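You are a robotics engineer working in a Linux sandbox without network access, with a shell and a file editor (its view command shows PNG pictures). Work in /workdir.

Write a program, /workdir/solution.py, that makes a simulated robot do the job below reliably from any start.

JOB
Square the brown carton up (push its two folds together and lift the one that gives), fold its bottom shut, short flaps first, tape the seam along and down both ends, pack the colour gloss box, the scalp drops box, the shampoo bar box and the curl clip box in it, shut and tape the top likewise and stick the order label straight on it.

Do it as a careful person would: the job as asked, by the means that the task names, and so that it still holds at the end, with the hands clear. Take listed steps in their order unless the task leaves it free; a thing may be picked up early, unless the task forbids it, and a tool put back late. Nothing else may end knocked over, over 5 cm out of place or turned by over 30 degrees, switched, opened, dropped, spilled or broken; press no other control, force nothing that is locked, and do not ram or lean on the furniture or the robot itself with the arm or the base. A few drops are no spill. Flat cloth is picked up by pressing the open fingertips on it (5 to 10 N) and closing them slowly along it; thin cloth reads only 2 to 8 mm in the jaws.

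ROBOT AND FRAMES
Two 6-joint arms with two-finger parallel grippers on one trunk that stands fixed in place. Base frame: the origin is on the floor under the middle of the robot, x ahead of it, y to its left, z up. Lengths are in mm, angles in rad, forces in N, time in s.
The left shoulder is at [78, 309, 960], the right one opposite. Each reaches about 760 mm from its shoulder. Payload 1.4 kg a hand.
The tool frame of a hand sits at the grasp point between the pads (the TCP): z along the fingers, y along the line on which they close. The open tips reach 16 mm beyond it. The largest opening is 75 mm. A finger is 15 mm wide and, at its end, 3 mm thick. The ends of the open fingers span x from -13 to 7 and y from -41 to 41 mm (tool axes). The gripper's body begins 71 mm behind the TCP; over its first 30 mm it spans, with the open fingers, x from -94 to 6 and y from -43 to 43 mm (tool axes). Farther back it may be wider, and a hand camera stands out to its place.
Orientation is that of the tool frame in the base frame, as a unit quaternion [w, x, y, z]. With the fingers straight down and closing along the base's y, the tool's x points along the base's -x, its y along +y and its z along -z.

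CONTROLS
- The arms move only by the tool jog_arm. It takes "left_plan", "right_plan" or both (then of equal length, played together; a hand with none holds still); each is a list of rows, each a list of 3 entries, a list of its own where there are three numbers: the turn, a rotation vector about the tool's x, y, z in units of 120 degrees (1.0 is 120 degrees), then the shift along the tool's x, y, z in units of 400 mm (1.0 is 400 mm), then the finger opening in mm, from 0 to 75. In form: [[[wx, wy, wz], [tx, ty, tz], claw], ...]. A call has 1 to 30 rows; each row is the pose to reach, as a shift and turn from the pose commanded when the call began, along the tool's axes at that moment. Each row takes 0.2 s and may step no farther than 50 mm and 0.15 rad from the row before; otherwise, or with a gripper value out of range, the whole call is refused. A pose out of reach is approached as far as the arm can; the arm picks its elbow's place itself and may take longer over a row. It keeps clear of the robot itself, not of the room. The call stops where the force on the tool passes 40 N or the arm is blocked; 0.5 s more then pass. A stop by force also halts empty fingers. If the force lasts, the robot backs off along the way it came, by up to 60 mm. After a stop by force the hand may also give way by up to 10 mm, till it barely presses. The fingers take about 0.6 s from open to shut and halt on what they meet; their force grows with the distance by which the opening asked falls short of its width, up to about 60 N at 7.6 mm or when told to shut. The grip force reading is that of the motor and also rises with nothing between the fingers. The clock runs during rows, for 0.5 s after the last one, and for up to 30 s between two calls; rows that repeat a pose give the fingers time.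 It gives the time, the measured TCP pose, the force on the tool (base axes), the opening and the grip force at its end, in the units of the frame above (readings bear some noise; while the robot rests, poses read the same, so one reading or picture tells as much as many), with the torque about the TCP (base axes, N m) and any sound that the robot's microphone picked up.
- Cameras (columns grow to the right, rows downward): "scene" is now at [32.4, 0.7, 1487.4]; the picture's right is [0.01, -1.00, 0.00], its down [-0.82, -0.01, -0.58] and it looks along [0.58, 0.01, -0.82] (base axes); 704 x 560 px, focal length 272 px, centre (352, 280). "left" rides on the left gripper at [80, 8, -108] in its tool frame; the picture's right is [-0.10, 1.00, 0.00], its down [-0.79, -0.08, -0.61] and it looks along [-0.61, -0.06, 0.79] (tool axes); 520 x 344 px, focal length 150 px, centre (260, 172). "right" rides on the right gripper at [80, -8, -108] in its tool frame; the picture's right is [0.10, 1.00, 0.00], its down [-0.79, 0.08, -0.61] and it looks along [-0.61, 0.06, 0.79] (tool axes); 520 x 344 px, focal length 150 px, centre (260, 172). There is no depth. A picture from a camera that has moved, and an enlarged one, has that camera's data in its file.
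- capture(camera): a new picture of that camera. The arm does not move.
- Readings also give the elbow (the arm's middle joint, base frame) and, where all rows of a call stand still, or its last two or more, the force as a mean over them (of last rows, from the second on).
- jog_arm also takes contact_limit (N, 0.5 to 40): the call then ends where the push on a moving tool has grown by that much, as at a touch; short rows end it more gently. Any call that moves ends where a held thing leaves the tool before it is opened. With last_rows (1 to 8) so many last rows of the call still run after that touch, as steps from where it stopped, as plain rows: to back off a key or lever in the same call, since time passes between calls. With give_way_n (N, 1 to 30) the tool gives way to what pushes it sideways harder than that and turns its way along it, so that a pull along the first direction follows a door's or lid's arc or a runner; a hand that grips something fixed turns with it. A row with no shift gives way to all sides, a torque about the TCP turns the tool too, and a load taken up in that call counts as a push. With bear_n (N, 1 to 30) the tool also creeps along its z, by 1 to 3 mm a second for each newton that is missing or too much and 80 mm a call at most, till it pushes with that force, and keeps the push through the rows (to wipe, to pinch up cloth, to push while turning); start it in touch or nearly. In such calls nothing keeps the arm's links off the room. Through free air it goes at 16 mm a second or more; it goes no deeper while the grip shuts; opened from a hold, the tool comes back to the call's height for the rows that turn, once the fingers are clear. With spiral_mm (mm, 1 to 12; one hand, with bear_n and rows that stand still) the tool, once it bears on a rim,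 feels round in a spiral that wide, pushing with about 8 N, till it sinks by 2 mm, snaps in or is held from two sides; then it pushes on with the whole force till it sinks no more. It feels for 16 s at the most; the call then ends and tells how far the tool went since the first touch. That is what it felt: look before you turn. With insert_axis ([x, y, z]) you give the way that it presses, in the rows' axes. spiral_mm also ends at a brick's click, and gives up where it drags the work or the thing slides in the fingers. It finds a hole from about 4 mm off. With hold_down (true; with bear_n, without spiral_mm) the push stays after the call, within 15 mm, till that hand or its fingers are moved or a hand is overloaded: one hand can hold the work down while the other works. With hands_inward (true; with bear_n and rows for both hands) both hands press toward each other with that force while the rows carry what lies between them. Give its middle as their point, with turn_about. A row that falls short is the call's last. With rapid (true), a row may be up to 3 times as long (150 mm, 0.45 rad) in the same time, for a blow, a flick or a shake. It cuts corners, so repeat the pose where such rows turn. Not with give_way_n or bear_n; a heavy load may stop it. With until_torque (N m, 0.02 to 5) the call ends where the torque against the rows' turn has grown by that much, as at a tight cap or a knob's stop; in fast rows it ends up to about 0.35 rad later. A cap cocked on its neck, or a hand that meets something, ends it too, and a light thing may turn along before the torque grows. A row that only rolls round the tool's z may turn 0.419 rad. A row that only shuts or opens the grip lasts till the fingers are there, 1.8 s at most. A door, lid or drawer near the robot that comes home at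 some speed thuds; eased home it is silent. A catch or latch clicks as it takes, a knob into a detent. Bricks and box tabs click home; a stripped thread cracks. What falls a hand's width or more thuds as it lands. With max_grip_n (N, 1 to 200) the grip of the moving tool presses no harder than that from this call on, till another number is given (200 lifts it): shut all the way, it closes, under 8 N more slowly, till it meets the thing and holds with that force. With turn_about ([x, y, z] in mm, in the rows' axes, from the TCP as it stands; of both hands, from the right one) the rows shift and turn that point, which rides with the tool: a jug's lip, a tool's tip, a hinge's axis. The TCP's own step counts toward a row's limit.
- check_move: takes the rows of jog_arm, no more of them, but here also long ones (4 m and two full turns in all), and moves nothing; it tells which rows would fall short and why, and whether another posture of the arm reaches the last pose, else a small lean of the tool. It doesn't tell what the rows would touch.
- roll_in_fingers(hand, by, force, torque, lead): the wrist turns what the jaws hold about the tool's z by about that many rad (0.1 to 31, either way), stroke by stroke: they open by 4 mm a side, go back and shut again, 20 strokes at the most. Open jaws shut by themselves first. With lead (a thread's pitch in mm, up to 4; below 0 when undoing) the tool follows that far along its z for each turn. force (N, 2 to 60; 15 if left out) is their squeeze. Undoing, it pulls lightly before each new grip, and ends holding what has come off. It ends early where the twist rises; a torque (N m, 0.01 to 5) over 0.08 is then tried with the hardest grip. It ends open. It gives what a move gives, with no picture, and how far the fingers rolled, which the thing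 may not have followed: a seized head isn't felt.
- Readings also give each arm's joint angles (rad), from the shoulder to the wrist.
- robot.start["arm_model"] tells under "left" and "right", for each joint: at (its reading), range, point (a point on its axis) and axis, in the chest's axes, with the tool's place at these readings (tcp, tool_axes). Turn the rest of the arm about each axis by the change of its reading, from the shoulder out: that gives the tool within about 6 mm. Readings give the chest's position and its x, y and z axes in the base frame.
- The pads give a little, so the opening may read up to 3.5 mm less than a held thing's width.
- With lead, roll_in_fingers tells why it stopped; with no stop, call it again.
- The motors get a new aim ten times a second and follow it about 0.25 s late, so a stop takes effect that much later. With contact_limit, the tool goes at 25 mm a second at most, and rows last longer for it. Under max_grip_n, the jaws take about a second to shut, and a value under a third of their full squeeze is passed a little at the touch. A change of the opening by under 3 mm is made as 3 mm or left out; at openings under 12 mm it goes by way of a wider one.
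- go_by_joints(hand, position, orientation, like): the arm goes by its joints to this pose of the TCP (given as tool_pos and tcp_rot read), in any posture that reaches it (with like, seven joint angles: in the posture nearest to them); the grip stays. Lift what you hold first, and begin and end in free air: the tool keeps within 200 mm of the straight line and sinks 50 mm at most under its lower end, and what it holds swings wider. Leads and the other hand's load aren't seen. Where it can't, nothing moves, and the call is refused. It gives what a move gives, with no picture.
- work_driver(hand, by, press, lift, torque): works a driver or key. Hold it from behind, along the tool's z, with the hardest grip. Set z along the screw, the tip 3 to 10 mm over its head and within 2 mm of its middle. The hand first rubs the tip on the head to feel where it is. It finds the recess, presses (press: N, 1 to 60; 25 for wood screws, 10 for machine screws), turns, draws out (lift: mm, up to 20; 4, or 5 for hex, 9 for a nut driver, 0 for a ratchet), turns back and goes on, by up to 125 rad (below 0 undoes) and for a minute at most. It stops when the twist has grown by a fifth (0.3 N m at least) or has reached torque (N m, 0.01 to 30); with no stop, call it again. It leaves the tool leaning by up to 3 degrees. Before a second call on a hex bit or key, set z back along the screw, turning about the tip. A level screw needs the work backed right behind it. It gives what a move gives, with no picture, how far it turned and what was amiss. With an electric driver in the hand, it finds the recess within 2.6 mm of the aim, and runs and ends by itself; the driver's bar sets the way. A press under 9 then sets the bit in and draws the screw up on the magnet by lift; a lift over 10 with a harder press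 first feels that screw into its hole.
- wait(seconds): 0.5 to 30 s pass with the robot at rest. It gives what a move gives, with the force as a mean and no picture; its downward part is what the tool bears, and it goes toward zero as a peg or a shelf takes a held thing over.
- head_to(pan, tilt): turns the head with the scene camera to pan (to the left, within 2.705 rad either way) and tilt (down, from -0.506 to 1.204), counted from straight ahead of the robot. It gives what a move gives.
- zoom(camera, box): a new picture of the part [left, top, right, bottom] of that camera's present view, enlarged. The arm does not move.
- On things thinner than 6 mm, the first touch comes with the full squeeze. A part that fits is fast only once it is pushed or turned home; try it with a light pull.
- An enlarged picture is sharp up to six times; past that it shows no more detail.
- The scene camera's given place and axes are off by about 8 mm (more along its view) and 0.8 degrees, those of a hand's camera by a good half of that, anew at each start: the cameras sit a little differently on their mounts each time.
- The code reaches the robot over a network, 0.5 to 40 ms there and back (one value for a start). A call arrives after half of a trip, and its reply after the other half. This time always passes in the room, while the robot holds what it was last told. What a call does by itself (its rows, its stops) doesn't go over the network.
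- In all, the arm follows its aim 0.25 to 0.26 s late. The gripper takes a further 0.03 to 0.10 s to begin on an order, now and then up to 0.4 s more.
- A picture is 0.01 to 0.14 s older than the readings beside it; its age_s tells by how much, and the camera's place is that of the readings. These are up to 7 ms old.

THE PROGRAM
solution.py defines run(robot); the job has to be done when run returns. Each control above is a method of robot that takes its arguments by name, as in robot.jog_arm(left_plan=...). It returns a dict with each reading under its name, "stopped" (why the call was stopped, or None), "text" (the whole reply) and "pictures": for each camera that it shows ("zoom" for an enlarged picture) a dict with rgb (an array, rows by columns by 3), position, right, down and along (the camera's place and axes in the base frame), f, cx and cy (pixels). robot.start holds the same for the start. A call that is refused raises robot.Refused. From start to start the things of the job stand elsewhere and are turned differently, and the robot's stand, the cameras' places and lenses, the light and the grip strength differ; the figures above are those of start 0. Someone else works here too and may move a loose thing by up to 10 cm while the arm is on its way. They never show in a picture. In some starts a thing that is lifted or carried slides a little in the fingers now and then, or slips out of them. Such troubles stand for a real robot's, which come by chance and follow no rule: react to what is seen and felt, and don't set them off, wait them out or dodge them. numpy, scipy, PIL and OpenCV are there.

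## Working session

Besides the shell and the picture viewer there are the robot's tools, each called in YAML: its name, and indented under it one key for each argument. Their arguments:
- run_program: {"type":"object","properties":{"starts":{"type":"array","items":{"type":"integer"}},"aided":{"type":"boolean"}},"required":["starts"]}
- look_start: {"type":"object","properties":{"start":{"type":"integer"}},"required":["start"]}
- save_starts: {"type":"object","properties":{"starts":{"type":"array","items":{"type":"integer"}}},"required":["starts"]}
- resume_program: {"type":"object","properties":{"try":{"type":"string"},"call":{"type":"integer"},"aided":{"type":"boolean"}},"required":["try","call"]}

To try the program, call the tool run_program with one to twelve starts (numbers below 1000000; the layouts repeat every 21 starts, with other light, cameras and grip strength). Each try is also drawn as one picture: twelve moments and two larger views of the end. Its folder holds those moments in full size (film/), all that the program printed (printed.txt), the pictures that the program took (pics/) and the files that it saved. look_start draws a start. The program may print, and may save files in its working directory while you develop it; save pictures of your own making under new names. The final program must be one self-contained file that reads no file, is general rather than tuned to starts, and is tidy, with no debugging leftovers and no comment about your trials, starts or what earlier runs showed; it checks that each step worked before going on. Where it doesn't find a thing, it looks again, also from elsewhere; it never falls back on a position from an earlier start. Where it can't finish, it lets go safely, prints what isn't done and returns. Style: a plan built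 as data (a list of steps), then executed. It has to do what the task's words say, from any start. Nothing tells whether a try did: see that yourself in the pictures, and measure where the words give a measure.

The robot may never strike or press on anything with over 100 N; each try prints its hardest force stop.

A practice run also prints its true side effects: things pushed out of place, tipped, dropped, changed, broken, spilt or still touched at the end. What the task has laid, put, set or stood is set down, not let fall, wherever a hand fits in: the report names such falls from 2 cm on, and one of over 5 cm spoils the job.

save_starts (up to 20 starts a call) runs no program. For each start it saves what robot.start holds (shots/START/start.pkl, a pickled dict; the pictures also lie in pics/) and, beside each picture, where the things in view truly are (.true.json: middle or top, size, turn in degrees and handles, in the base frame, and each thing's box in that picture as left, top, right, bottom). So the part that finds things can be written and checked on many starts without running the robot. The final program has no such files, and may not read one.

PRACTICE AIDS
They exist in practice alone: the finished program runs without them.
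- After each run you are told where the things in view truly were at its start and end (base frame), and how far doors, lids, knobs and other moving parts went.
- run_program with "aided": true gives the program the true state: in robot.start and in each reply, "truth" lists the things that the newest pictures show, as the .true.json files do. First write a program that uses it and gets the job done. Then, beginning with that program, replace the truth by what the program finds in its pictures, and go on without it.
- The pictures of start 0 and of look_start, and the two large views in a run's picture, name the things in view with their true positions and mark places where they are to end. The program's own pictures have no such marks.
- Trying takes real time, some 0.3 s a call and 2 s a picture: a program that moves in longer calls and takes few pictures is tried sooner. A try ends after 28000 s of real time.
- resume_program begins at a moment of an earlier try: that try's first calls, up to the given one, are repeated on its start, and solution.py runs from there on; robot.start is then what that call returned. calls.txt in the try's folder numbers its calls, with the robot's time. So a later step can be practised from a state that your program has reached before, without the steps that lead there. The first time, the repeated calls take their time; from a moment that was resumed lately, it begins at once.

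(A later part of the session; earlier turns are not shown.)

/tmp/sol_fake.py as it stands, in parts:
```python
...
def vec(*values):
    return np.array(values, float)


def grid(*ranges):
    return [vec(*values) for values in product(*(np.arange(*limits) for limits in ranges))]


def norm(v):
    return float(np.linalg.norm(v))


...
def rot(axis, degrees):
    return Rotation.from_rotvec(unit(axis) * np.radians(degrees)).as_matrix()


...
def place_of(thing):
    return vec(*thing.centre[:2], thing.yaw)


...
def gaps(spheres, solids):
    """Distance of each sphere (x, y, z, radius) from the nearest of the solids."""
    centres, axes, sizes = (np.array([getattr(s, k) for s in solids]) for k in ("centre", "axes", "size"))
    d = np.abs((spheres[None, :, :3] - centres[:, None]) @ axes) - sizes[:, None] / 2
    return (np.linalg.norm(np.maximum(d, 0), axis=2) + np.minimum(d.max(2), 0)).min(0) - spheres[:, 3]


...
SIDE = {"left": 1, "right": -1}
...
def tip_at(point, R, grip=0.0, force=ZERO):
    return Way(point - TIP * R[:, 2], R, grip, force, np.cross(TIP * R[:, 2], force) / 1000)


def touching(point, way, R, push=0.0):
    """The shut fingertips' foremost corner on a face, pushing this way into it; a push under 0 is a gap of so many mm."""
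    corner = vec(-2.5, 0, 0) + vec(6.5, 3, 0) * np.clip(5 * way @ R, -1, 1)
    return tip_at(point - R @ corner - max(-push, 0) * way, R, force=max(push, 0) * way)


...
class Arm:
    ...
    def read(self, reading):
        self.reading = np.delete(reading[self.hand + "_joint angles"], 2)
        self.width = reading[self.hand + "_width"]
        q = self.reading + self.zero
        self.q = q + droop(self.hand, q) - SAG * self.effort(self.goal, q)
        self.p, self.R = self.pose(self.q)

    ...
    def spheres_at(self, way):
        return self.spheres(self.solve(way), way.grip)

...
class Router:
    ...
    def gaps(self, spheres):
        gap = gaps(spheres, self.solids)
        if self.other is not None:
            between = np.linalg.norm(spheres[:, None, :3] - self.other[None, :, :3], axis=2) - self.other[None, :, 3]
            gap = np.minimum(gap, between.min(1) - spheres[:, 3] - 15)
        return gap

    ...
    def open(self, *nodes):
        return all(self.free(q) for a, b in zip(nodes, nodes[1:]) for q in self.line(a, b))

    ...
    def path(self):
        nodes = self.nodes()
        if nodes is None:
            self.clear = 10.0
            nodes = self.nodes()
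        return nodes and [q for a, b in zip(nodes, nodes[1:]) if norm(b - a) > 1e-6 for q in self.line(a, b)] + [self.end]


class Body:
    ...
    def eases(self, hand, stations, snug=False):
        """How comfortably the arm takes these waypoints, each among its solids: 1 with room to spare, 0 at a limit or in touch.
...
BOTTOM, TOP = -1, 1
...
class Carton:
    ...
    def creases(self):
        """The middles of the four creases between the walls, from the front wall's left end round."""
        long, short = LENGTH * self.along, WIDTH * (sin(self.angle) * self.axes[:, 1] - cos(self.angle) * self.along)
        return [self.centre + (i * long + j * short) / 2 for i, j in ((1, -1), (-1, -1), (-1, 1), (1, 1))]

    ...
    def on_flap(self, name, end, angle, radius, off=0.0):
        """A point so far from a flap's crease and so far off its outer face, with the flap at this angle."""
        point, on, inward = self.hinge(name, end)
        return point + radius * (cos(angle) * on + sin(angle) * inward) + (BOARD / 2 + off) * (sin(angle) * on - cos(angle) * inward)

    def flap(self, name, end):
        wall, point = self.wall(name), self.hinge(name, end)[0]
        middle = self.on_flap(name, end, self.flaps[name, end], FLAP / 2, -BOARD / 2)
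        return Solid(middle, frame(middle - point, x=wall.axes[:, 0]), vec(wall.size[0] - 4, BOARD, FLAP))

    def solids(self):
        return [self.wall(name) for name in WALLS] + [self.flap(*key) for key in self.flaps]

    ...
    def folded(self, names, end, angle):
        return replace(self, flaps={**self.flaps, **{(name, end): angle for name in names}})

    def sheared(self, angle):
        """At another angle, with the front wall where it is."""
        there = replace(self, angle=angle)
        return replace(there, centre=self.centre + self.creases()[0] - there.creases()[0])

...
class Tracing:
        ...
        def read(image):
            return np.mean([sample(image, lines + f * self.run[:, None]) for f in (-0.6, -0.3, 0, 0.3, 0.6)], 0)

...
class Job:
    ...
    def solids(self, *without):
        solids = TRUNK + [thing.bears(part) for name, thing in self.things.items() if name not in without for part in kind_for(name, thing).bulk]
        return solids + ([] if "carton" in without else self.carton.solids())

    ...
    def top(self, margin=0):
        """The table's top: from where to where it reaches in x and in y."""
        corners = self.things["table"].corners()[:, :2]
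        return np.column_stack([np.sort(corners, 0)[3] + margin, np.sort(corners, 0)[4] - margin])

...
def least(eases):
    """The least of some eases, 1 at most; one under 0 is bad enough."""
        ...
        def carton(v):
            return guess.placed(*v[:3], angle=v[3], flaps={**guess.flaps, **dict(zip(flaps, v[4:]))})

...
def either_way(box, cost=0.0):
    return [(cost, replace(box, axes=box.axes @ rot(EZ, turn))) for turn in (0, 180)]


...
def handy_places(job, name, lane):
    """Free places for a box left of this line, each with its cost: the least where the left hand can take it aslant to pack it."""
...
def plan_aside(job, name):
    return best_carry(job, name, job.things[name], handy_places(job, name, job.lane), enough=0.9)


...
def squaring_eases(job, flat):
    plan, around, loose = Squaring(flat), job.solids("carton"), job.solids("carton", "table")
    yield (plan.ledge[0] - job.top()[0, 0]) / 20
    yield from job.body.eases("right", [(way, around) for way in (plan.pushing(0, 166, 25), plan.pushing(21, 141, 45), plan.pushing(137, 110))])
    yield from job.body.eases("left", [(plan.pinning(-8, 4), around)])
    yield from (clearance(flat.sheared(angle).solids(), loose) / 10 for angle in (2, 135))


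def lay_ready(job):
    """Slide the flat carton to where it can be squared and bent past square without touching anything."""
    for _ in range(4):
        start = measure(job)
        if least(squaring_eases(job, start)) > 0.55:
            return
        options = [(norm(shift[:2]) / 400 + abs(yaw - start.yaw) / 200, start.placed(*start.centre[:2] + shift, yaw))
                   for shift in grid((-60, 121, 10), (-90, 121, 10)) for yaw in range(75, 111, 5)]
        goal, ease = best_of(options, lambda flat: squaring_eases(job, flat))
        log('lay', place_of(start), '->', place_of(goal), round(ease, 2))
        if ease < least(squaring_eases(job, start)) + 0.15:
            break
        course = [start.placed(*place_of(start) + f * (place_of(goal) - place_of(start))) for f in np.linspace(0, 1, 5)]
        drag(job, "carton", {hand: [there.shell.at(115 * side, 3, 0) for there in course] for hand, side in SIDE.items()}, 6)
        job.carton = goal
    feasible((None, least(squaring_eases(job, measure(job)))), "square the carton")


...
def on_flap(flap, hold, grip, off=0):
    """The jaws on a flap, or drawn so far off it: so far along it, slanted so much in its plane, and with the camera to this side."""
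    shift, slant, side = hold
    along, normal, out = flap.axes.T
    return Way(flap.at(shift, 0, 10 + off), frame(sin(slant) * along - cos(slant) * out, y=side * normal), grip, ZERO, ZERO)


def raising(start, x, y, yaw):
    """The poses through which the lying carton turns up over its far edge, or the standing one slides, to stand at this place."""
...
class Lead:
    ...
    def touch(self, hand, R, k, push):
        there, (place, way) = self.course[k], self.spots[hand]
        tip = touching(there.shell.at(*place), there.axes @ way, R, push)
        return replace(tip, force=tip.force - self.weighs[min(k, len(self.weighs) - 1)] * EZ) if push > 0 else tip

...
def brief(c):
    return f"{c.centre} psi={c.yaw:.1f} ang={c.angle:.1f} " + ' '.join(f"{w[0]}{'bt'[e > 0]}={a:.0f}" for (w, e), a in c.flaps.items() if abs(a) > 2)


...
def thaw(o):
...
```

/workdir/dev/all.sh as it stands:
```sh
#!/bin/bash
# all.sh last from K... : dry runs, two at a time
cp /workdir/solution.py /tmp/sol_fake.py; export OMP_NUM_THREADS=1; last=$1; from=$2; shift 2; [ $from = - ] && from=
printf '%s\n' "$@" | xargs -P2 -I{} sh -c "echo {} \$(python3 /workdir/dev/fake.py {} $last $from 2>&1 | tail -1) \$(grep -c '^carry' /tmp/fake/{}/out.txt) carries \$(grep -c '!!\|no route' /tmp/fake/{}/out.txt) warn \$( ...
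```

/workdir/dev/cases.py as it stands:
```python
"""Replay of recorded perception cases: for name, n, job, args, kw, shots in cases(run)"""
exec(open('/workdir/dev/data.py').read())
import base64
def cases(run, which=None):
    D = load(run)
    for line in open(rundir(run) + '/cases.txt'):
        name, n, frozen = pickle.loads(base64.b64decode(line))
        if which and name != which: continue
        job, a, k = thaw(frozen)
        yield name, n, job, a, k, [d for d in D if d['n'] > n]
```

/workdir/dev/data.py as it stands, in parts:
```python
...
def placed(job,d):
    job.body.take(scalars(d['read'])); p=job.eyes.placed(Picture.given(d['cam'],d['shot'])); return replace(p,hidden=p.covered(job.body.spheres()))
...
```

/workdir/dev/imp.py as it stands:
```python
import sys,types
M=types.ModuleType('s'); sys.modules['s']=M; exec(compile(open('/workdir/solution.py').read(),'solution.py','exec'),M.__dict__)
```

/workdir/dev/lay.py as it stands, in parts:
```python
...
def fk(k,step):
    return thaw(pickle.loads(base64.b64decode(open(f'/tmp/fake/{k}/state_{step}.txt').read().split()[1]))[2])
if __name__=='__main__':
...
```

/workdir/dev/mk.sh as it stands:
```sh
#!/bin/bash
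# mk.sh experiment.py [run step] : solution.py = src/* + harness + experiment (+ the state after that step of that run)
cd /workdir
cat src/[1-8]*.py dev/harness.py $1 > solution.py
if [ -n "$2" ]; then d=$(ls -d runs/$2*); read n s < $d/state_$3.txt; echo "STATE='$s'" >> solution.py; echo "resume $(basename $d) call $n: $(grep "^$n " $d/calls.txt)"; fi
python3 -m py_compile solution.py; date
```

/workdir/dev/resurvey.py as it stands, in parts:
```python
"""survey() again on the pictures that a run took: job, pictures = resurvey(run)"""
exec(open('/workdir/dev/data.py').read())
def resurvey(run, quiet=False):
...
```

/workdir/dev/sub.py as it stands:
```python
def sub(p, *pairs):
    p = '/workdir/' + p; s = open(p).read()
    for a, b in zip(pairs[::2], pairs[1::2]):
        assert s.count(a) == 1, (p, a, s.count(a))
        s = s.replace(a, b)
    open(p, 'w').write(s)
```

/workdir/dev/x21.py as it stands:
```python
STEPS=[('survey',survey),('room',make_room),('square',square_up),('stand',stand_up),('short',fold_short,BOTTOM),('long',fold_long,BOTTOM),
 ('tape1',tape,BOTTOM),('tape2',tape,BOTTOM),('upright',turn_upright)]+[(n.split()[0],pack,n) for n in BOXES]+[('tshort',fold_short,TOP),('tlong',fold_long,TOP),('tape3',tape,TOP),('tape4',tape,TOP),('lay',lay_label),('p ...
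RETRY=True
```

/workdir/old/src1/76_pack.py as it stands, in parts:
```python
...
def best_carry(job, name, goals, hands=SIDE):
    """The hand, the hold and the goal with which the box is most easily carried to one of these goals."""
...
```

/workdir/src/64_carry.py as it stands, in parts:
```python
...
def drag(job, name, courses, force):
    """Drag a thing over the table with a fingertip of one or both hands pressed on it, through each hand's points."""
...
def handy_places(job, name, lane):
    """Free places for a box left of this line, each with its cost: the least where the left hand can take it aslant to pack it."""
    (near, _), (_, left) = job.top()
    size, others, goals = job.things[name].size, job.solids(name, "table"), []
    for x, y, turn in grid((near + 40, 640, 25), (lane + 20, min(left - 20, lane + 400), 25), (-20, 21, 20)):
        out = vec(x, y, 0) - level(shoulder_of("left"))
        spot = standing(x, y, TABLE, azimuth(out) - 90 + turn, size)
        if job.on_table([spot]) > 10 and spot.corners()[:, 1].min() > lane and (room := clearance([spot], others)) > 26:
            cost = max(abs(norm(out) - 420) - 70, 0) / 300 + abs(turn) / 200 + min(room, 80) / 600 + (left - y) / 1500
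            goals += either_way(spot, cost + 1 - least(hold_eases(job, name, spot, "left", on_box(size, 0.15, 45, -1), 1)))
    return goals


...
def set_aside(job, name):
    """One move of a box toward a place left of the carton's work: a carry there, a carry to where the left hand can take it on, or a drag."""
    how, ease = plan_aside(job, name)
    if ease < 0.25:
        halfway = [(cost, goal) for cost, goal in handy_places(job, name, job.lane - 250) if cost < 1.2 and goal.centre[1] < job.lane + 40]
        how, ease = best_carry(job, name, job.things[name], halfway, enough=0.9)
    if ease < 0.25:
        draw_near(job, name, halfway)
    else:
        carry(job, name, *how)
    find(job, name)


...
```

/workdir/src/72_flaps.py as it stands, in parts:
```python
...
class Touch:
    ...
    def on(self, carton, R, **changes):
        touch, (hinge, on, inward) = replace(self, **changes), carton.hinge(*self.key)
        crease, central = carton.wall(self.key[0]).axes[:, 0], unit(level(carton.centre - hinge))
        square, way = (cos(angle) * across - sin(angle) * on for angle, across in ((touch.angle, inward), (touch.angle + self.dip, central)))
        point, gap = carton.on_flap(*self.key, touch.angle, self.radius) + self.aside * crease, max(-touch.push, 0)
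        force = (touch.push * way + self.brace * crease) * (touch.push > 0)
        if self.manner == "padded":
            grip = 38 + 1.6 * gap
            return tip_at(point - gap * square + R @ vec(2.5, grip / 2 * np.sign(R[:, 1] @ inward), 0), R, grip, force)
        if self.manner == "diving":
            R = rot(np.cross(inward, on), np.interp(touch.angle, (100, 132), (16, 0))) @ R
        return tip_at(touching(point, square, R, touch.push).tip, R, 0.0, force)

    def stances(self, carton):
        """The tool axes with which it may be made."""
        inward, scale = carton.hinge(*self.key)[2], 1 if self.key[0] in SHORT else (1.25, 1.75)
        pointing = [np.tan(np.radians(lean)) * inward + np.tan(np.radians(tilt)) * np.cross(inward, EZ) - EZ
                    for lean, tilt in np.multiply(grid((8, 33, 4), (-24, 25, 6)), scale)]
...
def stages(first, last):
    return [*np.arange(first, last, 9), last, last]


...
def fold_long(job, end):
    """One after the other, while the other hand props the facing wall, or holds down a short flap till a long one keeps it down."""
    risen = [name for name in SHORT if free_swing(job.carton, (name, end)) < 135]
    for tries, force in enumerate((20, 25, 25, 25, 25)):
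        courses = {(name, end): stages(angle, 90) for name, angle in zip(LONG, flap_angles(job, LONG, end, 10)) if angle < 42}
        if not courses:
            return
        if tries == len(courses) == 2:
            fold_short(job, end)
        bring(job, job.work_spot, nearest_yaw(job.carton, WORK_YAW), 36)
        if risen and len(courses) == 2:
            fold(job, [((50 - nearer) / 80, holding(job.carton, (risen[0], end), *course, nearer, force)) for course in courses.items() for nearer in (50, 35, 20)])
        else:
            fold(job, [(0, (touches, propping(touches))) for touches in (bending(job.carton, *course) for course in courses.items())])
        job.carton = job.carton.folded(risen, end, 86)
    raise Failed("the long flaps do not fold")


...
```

```bash
cd /workdir; python3 - <<'E'
import sys; sys.path.insert(0,'dev')
from sub import sub
sub('src/72_flaps.py',
'''        if self.manner == "padded":
            grip = 38 + 1.6 * gap
            return tip_at(point - gap * square + R @ vec(2.5, grip / 2 * np.sign(R[:, 1] @ inward), 0), R, grip, force)
        if self.manner == "diving":
            R = rot(np.cross(inward, on), np.interp(touch.angle, (100, 132), (16, 0))) @ R
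        return tip_at(touching(point, square, R, touch.push).tip, R, 0.0, force)
''',
'''        if self.manner == "diving":
            R = rot(np.cross(inward, on), np.interp(touch.angle, (100, 132), (16, 0))) @ R
        tip = touching(point, square, R, touch.push).tip
        if self.manner == "padded":
            grip = 38 + 1.6 * max(-touch.push, 0)
            return tip_at(tip + (grip / 2 + 3) * np.sign(R[:, 1] @ inward) * R[:, 1], R, grip, force)
        return tip_at(tip, R, 0.0, force)
''',
'''        point, gap = carton.on_flap(*self.key, touch.angle, self.radius) + self.aside * crease, max(-touch.push, 0)
''',
'''        point = carton.on_flap(*self.key, touch.angle, self.radius) + self.aside * crease
''',
'stages(angle, 90) for name', 'stages(angle, 87) for name')
E
dev/mk.sh dev/x21.py; cat > /tmp/t2.py <<'E'
exec(open('/workdir/dev/cases.py').read())
import s as S
S.log=lambda *a:None
import matplotlib
E
cat > /tmp/t2.py <<'E'
exec(open('/workdir/dev/cases.py').read())
import s as S
S.log=lambda *a:None
for name,n,job,a,k,shots in cases('090_start42','find'):
    if n>225: break
print(n,job.top(),job.lane,job.packing_spot)
for nm,t in job.things.items(): print(nm,place_of(t),t.size)
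print(job.carton.creases()[0])
nm='curl clip box'
G=handy_places(job,nm,job.lane)
print(len(G))
for c,g in sorted(G,key=lambda p:p[0])[::2][:30]: print(round(c,2),place_of(g),round(best_carry(job,nm,job.things[nm],[(0,x) for _,x in either_way(g)])[1],2))
print(plan_aside(job,nm)[1])
E
python3 /tmp/t2.py; cat src/76_pack.py
```

```text
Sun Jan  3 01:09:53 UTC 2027
237 [[ 402.7 1095.2]
 [-854.7  340.9]] 150.36090870727924 [467.7 -14.6]
table [ 748.9 -256.9    0.4] [ 700. 1200.   25.]
leaflet [ 892.3 -356.4    7.5] [193. 420. 265.]
order label [740.7  96.3  12.3] [114.   76.    0.8]
tape gun [ 590.5 -530.2    4. ] [307. 125.  58.]
colour gloss box [466.6 221.6   6.6] [ 36. 125.  36.]
label feeder [766.1 101.8  12.3] [118. 120.  75.]
shampoo bar box [547.  295.3  89.3] [50. 70. 30.]
scalp drops box [567.5 196.4 -82.3] [ 36. 100.  36.]
curl clip box [492.7  95.4  64.7] [45. 65. 25.]
[481.  -85.3 743.5]
0
-inf
# ---------------------------------------------------------------- packing

# Two stacks at the right end leave room to bend the left flap well past shut.
# Each box's place along the seam and aside, the height of what it lies on, and how it is tipped to keep the fingers off the wall.
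SLOTS = dict(zip(BOXES, ((-42, 26, 0, 5), (-50, -26, 0, 5), (-60, 27, 36, 8), (-60, -30, 36, 8))))


def slot(carton, name, tipped=False):
    along, aside, under, tip = SLOTS[name]
    x, y, _ = on_seam(carton, along, 0, aside)
    box = standing(x, y, TABLE + 2 * BOARD + 0.75 + under, azimuth(seam_way(carton)) - 90, BOXES[name])
    return replace(box, axes=box.axes @ rot(EY, -np.sign(aside) * tip), centre=box.centre + sin(tip) * 18 * EZ) if tipped else box


def plan_packing(job, name):
    return best_carry(job, name, job.things[name], either_way(slot(job.carton, name, True)))


def pack(job, name):
    bring(job, job.packing_spot, nearest_yaw(measure(job), WORK_YAW))
    find(job, name)
    for _ in range(3):
        if plan_packing(job, name)[1] > 0.25:
            break
        set_aside(job, name)
    how = feasible(plan_packing(job, name), f"pack the {name}")
    carry(job, name, *how)
    box = seen_from(job, how[0], name, slot(job.carton, name))
    del job.things[name]
    job.carton.goods[name] = job.carton.shell.local(box or slot(job.carton, name))
```

```bash
cd /workdir; python3 - <<'E'
import sys; sys.path.insert(0,'dev')
from sub import sub
sub('src/64_carry.py',
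'grid((near + 40, 640, 25), (lane', 'grid((near + 40, max(640, near + 300), 25), (lane',
'''    how, ease = plan_aside(job, name)
    if ease < 0.25:
        halfway''',
'''    for _ in range(4):
        if all(cost > 1.3 for cost, _ in handy_places(job, name, job.lane)):
            job.lane -= 15
    how, ease = plan_aside(job, name)
    if ease < 0.25:
        halfway''')
sub('src/64_carry.py',
'''    """One move of a box toward a place left of the carton's work: a carry there, a carry to where the left hand can take it on, or a drag."""
''',
'''    """One move of a box toward a place left of the carton's work: a carry there, a carry to where the left hand can take it on, or a drag.

    Where no place is left, the carton has to do with a narrower lane.
    """
''')
E
dev/mk.sh dev/x21.py; python3 /tmp/t2.py | tail -12; dev/all.sh - - 0 1; cat /tmp/fake/1/out.txt | grep '^hold\|^lay'
```

```text
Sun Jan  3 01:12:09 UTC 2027
1.85 [667.7 270.4 -92.8] 0.91
1.86 [692.7 295.4 -70.4] 0.8
1.87 [667.7 295.4 -90.4] 0.91
1.93 [692.7 245.4 -94.9] 0.8
1.93 [ 692.7  270.4 -112.7] 0.8
1.97 [692.7 270.4 -92.7] 0.91
1.98 [692.7 295.4 -90.4] 0.91
2.07 [ 692.7  245.4 -114.9] 0.8
2.08 [ 692.7  220.4 -117.2] 0.76
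2.26 [692.7 245.4 -74.9] 0.67
2.34 [692.7 220.4 -77.2] 0.67
1.0
1 failed in stand 1 carries 0 warn == square done #47 t=99.6 cpu=9.6 solution.Failed: no way to stand the carton up
0 9 carries 0 warn == gunback done #797 t=1625.1 cpu=0.3
lay [ 404.7 -142.5  113.7] -> [ 414.7 -112.5   75. ] 0.81
```

```bash
cd /workdir; python3 - <<'E'
import sys; sys.path.insert(0,'dev')
from sub import sub
sub('src/64_carry.py',
'''    for _ in range(4):
        if all(cost > 1.3 for cost, _ in handy_places(job, name, job.lane)):
            job.lane -= 15
''','',
'''or a drag.

    Where no place is left, the carton has to do with a narrower lane.
    """
''','''or a drag."""
''')
E
dev/mk.sh dev/x21.py; cat > /tmp/t3.py <<'E'
exec(open('/workdir/dev/data.py').read())
import s as S, base64
S.log=lambda *a:None
def st(k,step): return thaw(pickle.loads(base64.b64decode(open(f'/tmp/fake/{k}/state_{step}.txt').read().split()[1]))[2])
job=st(1,'room'); start=job.carton
def near_ease(flat,hand,hold):
    tube=flat.sheared(88); key=('back',BOTTOM); gr=tube.folded(['back'],BOTTOM,-15).flap(*key)
    return least(job.body.eases(hand,[(replace(on_flap(tube.flap(*key),hold,50,off),R=on_flap(gr,hold,0).R),job.solids('carton')) for off in (0,52)]))
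print(job.top(), place_of(start))
for yaw in (75,85,95):
  for y in range(-200,-89,20):
    print(yaw,y,' '.join(f"{least(squaring_eases(job,f)):5.2f}/{near_ease(f,'left',(-50,50,1)):5.2f}" for f in (start.placed(x,y,yaw) for x in range(400,501,20))))
E
python3 /tmp/t3.py; grep -h '^lay\|^hold' /tmp/fake/{2,3,4,5,6,7,8,9,10,11,12,13,14,15,16,17,18,19}/out.txt | head -50
```

```text
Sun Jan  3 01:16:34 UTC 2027
[[ 258.3  953.6]
 [-710.5  486.7]] [ 404.7 -142.5  113.7]
75 -200 -1.27/-0.05 -0.05/ 0.07 -0.54/ 0.19 -0.83/ 0.32 -0.83/ 0.46 -1.21/ 0.60
75 -180 -1.02/-0.25 -1.42/-0.11 -1.42/ 0.03 -1.42/ 0.18 -1.42/ 0.33 -0.46/ 0.49
75 -160 -0.77/-0.46 -1.42/-0.30 -1.42/-0.13 -1.42/ 0.05 -1.42/ 0.22 -0.50/ 0.39
75 -140 -0.52/-0.09 -1.12/-0.49 -1.42/-0.28 -1.42/-0.08 -0.01/ 0.11 -1.00/ 0.30
75 -120  0.39/-0.23  0.79/-0.02  0.19/-0.44 -0.42/-0.20 -0.02/ 0.01 -0.93/ 0.22
75 -100  0.39/-0.36  0.69/-0.12  0.11/-0.58  0.20/-0.31 -0.04/-0.06 -0.71/ 0.17
85 -200 -0.76/ 0.24 -0.83/ 0.28 -1.16/ 0.33 -1.22/ 0.40 -1.22/ 0.49 -1.46/ 0.59
85 -180 -0.11/ 0.03 -1.42/ 0.08 -0.19/ 0.15 -0.68/ 0.23 -1.26/ 0.32 -1.75/ 0.43
85 -160 -0.11/-0.19 -1.42/-0.13 -1.42/-0.05 -0.41/ 0.05 -1.47/ 0.16 -1.81/ 0.28
85 -140 -0.11/-0.15 -0.68/-0.03 -0.02/-0.26 -0.79/-0.15 -1.75/-0.02 -2.14/ 0.12
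85 -120 -0.11/-0.36  0.23/-0.21 -0.02/-0.06 -0.88/-0.35 -1.75/-0.19 -1.75/-0.03
85 -100 -0.11/-0.58  0.04/-0.40 -0.25/-0.22 -0.72/-0.04 -0.76/-0.37 -0.87/-0.18
95 -200 -1.08/-0.39 -1.22/ 0.19 -1.22/ 0.67 -0.41/ 0.80 -0.69/ 0.83 -0.03/ 0.87
95 -180 -0.60/ 0.00 -0.36/ 0.42 -1.26/ 0.60 -0.03/ 0.61 -0.61/ 0.65 -0.57/ 0.70
95 -160 -0.02/ 0.05 -0.62/ 0.40 -1.59/ 0.40 -1.82/ 0.43 -0.22/ 0.47 -0.48/ 0.53
95 -140 -0.02/ 0.17 -0.73/ 0.20 -1.75/ 0.20 -2.14/ 0.23 -2.14/ 0.28 -0.39/ 0.35
95 -120 -0.19/-0.05 -1.00/-0.03 -1.51/-0.02 -1.75/ 0.02 -2.14/ 0.08 -0.20/ 0.16
95 -100 -0.18/-0.28 -0.62/-0.21 -0.72/-0.11 -0.87/-0.00 -0.93/-0.12 -1.43/-0.03
lay [ 400.5 -243.4   94.9] -> [ 420.5 -243.4   75. ] 0.99
hold left (-50, 50, 1) [ 418.7 -150.   105. ] 0.79
lay [ 530.  -271.5   90. ] -> [ 480.  -271.5   75. ] 1.0
hold left (-50, 50, 1) [ 424.7 -150.   105. ] 0.79
lay [ 478.  -316.9   85.4] -> [ 468.  -266.9   75. ] 1.0
hold left (-50, 50, 1) [ 425.8 -150.   105. ] 0.79
lay [ 388.5 -150.3  108.4] -> [ 448.5 -110.3   95. ] 0.73
hold left (-50, 50, 1) [ 420.7 -150.   105. ] 0.66
hold left (-25, 50, 1) [ 436.4 -140.   105. ] 0.69
lay [ 526.6 -219.3   89.7] -> [ 486.6 -219.3   75. ] 1.0
hold left (-50, 50, 1) [ 426.1 -150.   105. ] 0.79
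lay [ 429.8 -270.2   89.9] -> [ 409.8 -300.2   75. ] 0.59
hold left (-50, 50, 1) [ 418.2 -150.   105. ] 0.79
lay [ 437.7 -219.3   89.6] -> [ 407.7 -219.3   75. ] 0.6
hold left (-50, 50, 1) [ 420. -150.  105.] 0.79
lay [ 405.3 -308.9   97.6] -> [ 425.3 -258.9   75. ] 1.0
hold left (-50, 50, 1) [ 420. -150.  105.] 0.79
lay [ 524.4 -224.6   95.9] -> [ 524.4 -224.6   75. ] 1.0
hold left (-50, 50, 1) [ 427.6 -140.   105. ] 0.79
hold left (-50, 50, 1) [ 419.7 -150.   105. ] 0.79
lay [ 449.9 -263.7  117. ] -> [ 449.9 -263.7   75. ] 1.0
hold left (-50, 40, 1) [ 419.1 -110.   105. ] 1.0
lay [ 420.1 -145.6   88.8] -> [460.1 -35.6 100. ] 0.91
hold left (-50, 40, 1) [ 418.8 -110.   105. ] 0.45
lay [ 458.6 -227.7   92.5] -> [ 468.6 -207.7   75. ] 0.92
hold left (-50, 50, 1) [ 432.4 -140.   105. ] 0.79
hold left (-50, 40, 1) [ 419.3 -110.   105. ] 1.0
```

```bash
cd /workdir; cat > /tmp/t4.py <<'E'
exec(open('/workdir/dev/data.py').read())
import s as S, base64
S.log=lambda *a:None
def st(k,step): return thaw(pickle.loads(base64.b64decode(open(f'/tmp/fake/{k}/state_{step}.txt').read().split()[1]))[2])
job=st(1,'square'); start=job.carton; body=job.body; key=('back',BOTTOM)
print(brief(start), job.work_spot, {n:place_of(t) for n,t in job.things.items()})
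around=job.solids('carton'); course=raising(start,*job.work_spot,105); gr=course[0].flap(*key)
among=[(t.flap(*key), around+[s for s in t.solids() if norm(s.centre-t.flap(*key).centre)>1]) for t in course]
rows=[]
for hand,shift,slant,side in product(SIDE,range(-90,91,15),range(-70,71,10),(1,-1)):
    hold=(shift,slant,side)
    palm=gaps(body.arms[hand].spheres_at(on_flap(among[-1][0],hold,4))[16:],[among[-1][0]]).min()/8
    near=[min(body.eases(hand,[(replace(on_flap(start.flap(*key),hold,50,off),R=on_flap(gr,hold,0).R),among[0][1])])) for off in (0,52)]
    way=[min(body.eases(hand,[(on_flap(f,hold,4),s)])) for f,s in among[1:-1]]
    end=min(body.eases(hand,[(on_flap(among[-1][0],hold,50,off),among[-1][1]) for off in (0,52)]))
    rows.append((min(palm,*near,*way,end),hand,hold,round(palm,2),np.round(near,2).tolist(),np.round(way,2).tolist(),round(end,2)))
for r in sorted(rows,reverse=True)[:14]: print(round(r[0],2),*r[1:])
E
python3 /tmp/t4.py
```

```text
[433.5 -42.6 818.5] psi=75.0 ang=88.0  [ 418.3 -150. ] {'table': array([ 605.9, -111.9,    0.2]), 'leaflet': array([ 827.4, -133.5,   -0.3]), 'order label': array([637.4, 176.9,   6.2]), 'tape gun': array([ 494.1, -399.4,   17.5]), 'colour gloss box': array([540.1, 219.9, -11.6]), 'scalp drops box': array([355.6, 223.8, -93.6]), 'curl clip box': array([341., 334.,  73.]), 'label feeder': array([663.3, 179.7,   6.2]), 'shampoo bar box': array([398.3, 421.8, 109.8])}
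-0.03 left (75, 20, 1) 1.42 [1.31, 0.04] [1.76, 1.76, -0.03, -0.03, -0.03] -0.03
-0.03 left (60, 20, 1) 1.04 [1.42, 0.19] [2.13, 2.05, -0.03, -0.03, -0.03] -0.03
-0.03 left (45, 30, 1) 0.36 [0.99, 0.66] [1.0, 1.0, -0.03, -0.03, -0.03] -0.03
-0.03 left (30, 30, 1) 0.68 [0.79, 0.67] [0.64, 0.64, 0.36, -0.03, -0.03] -0.03
-0.03 left (15, 30, 1) 1.15 [0.64, 0.56] [0.47, 0.47, 0.47, -0.03, -0.03] -0.03
-0.03 left (15, 20, 1) 0.57 [1.2, 0.62] [1.32, 1.32, -0.03, -0.03, -0.03] -0.03
-0.03 left (0, 30, 1) 1.68 [0.66, 0.43] [0.53, 0.53, 0.53, -0.03, -0.03] -0.03
-0.03 left (-30, 30, 1) 2.91 [0.44, 0.14] [1.23, 1.23, 1.23, -0.03, -0.03] -0.03
-0.03 left (-30, 20, 1) 1.52 [0.84, 0.7] [1.55, 1.55, 1.14, -0.03, -0.03] -0.03
-0.03 left (-45, 30, 1) 3.36 [0.34, -0.01] [1.37, 1.73, 1.73, -0.03, -0.03] -0.03
-0.03 left (45, 20, 1) 0.75 [1.44, 0.46] [1.88, 1.88, -0.03, -0.03, -0.03] -0.03
-0.03 left (30, 20, 1) 0.58 [1.32, 0.61] [1.54, 1.54, -0.03, -0.03, -0.03] -0.03
-0.03 left (0, 20, 1) 0.73 [1.08, 0.65] [1.26, 1.26, -0.03, -0.03, -0.03] -0.03
-0.03 left (-15, 30, 1) 2.3 [0.55, 0.29] [0.81, 0.81, 0.81, -0.03, -0.03] -0.03
```

```bash
cd /workdir; wc -l src/*.py; ls dev; cat dev/mk.sh; cat dev/all.sh
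```

```text
   191 src/10_geometry.py
   476 src/20_arms.py
    99 src/30_things.py
   208 src/40_eyes.py
   253 src/45_fit.py
   240 src/60_job.py
    71 src/62_survey.py
   268 src/64_carry.py
   313 src/70_carton.py
   231 src/72_flaps.py
   119 src/74_tape.py
    32 src/76_pack.py
   141 src/78_label.py
    79 src/80_plan.py
  2721 total
all.sh
cal.py
cal12.pkl
cal2.py
cal3.py
cal4.py
cal5.py
cal6.py
cal7.py
cases.py
core.py
cset.py
data.py
design.py
e1.py
e10.py
e11.py
e12.py
e13.py
e13b.py
e14.py
e2.py
e3.py
e4.py
e5.py
e6.py
e7.py
e8.py
e9.py
fake.py
fit.py
harness.py
ik.py
imp.py
kin.py
last.sh
lay.py
layouts.py
lg.sh
lib0.py
longs.py
mk.sh
mont.py
reach.py
reach2.py
replay.py
resurvey.py
sub.py
sum.sh
vis.py
x0.py
x1.py
x10.py
x11.py
x12.py
x13.py
x14.py
x15.py
x16.py
x17.py
x18.py
x19.py
x2.py
x20.py
x21.py
x22.py
x23.py
x24.py
x25.py
x26.py
x3.py
x4.py
x5.py
x6.py
x7.py
x8.py
x9.py
xlabel.py
xlay.py
xp.py
#!/bin/bash
# mk.sh experiment.py [run step] : solution.py = src/* + harness + experiment (+ the state after that step of that run)
cd /workdir
cat src/[1-8]*.py dev/harness.py $1 > solution.py
if [ -n "$2" ]; then d=$(ls -d runs/$2*); read n s < $d/state_$3.txt; echo "STATE='$s'" >> solution.py; echo "resume $(basename $d) call $n: $(grep "^$n " $d/calls.txt)"; fi
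python3 -m py_compile solution.py; date
#!/bin/bash
# all.sh last from K... : dry runs, two at a time
cp /workdir/solution.py /tmp/sol_fake.py; export OMP_NUM_THREADS=1; last=$1; from=$2; shift 2; [ $from = - ] && from=
printf '%s\n' "$@" | xargs -P2 -I{} sh -c "echo {} \$(python3 /workdir/dev/fake.py {} $last $from 2>&1 | tail -1) \$(grep -c '^carry' /tmp/fake/{}/out.txt) carries \$(grep -c '!!\|no route' /tmp/fake/{}/out.txt) warn \$(grep '^==' /tmp/fake/{}/out.txt | tail -1) \$(grep 'Failed:\|Error' /tmp/fake/{}/out.txt | tail -1)"
```

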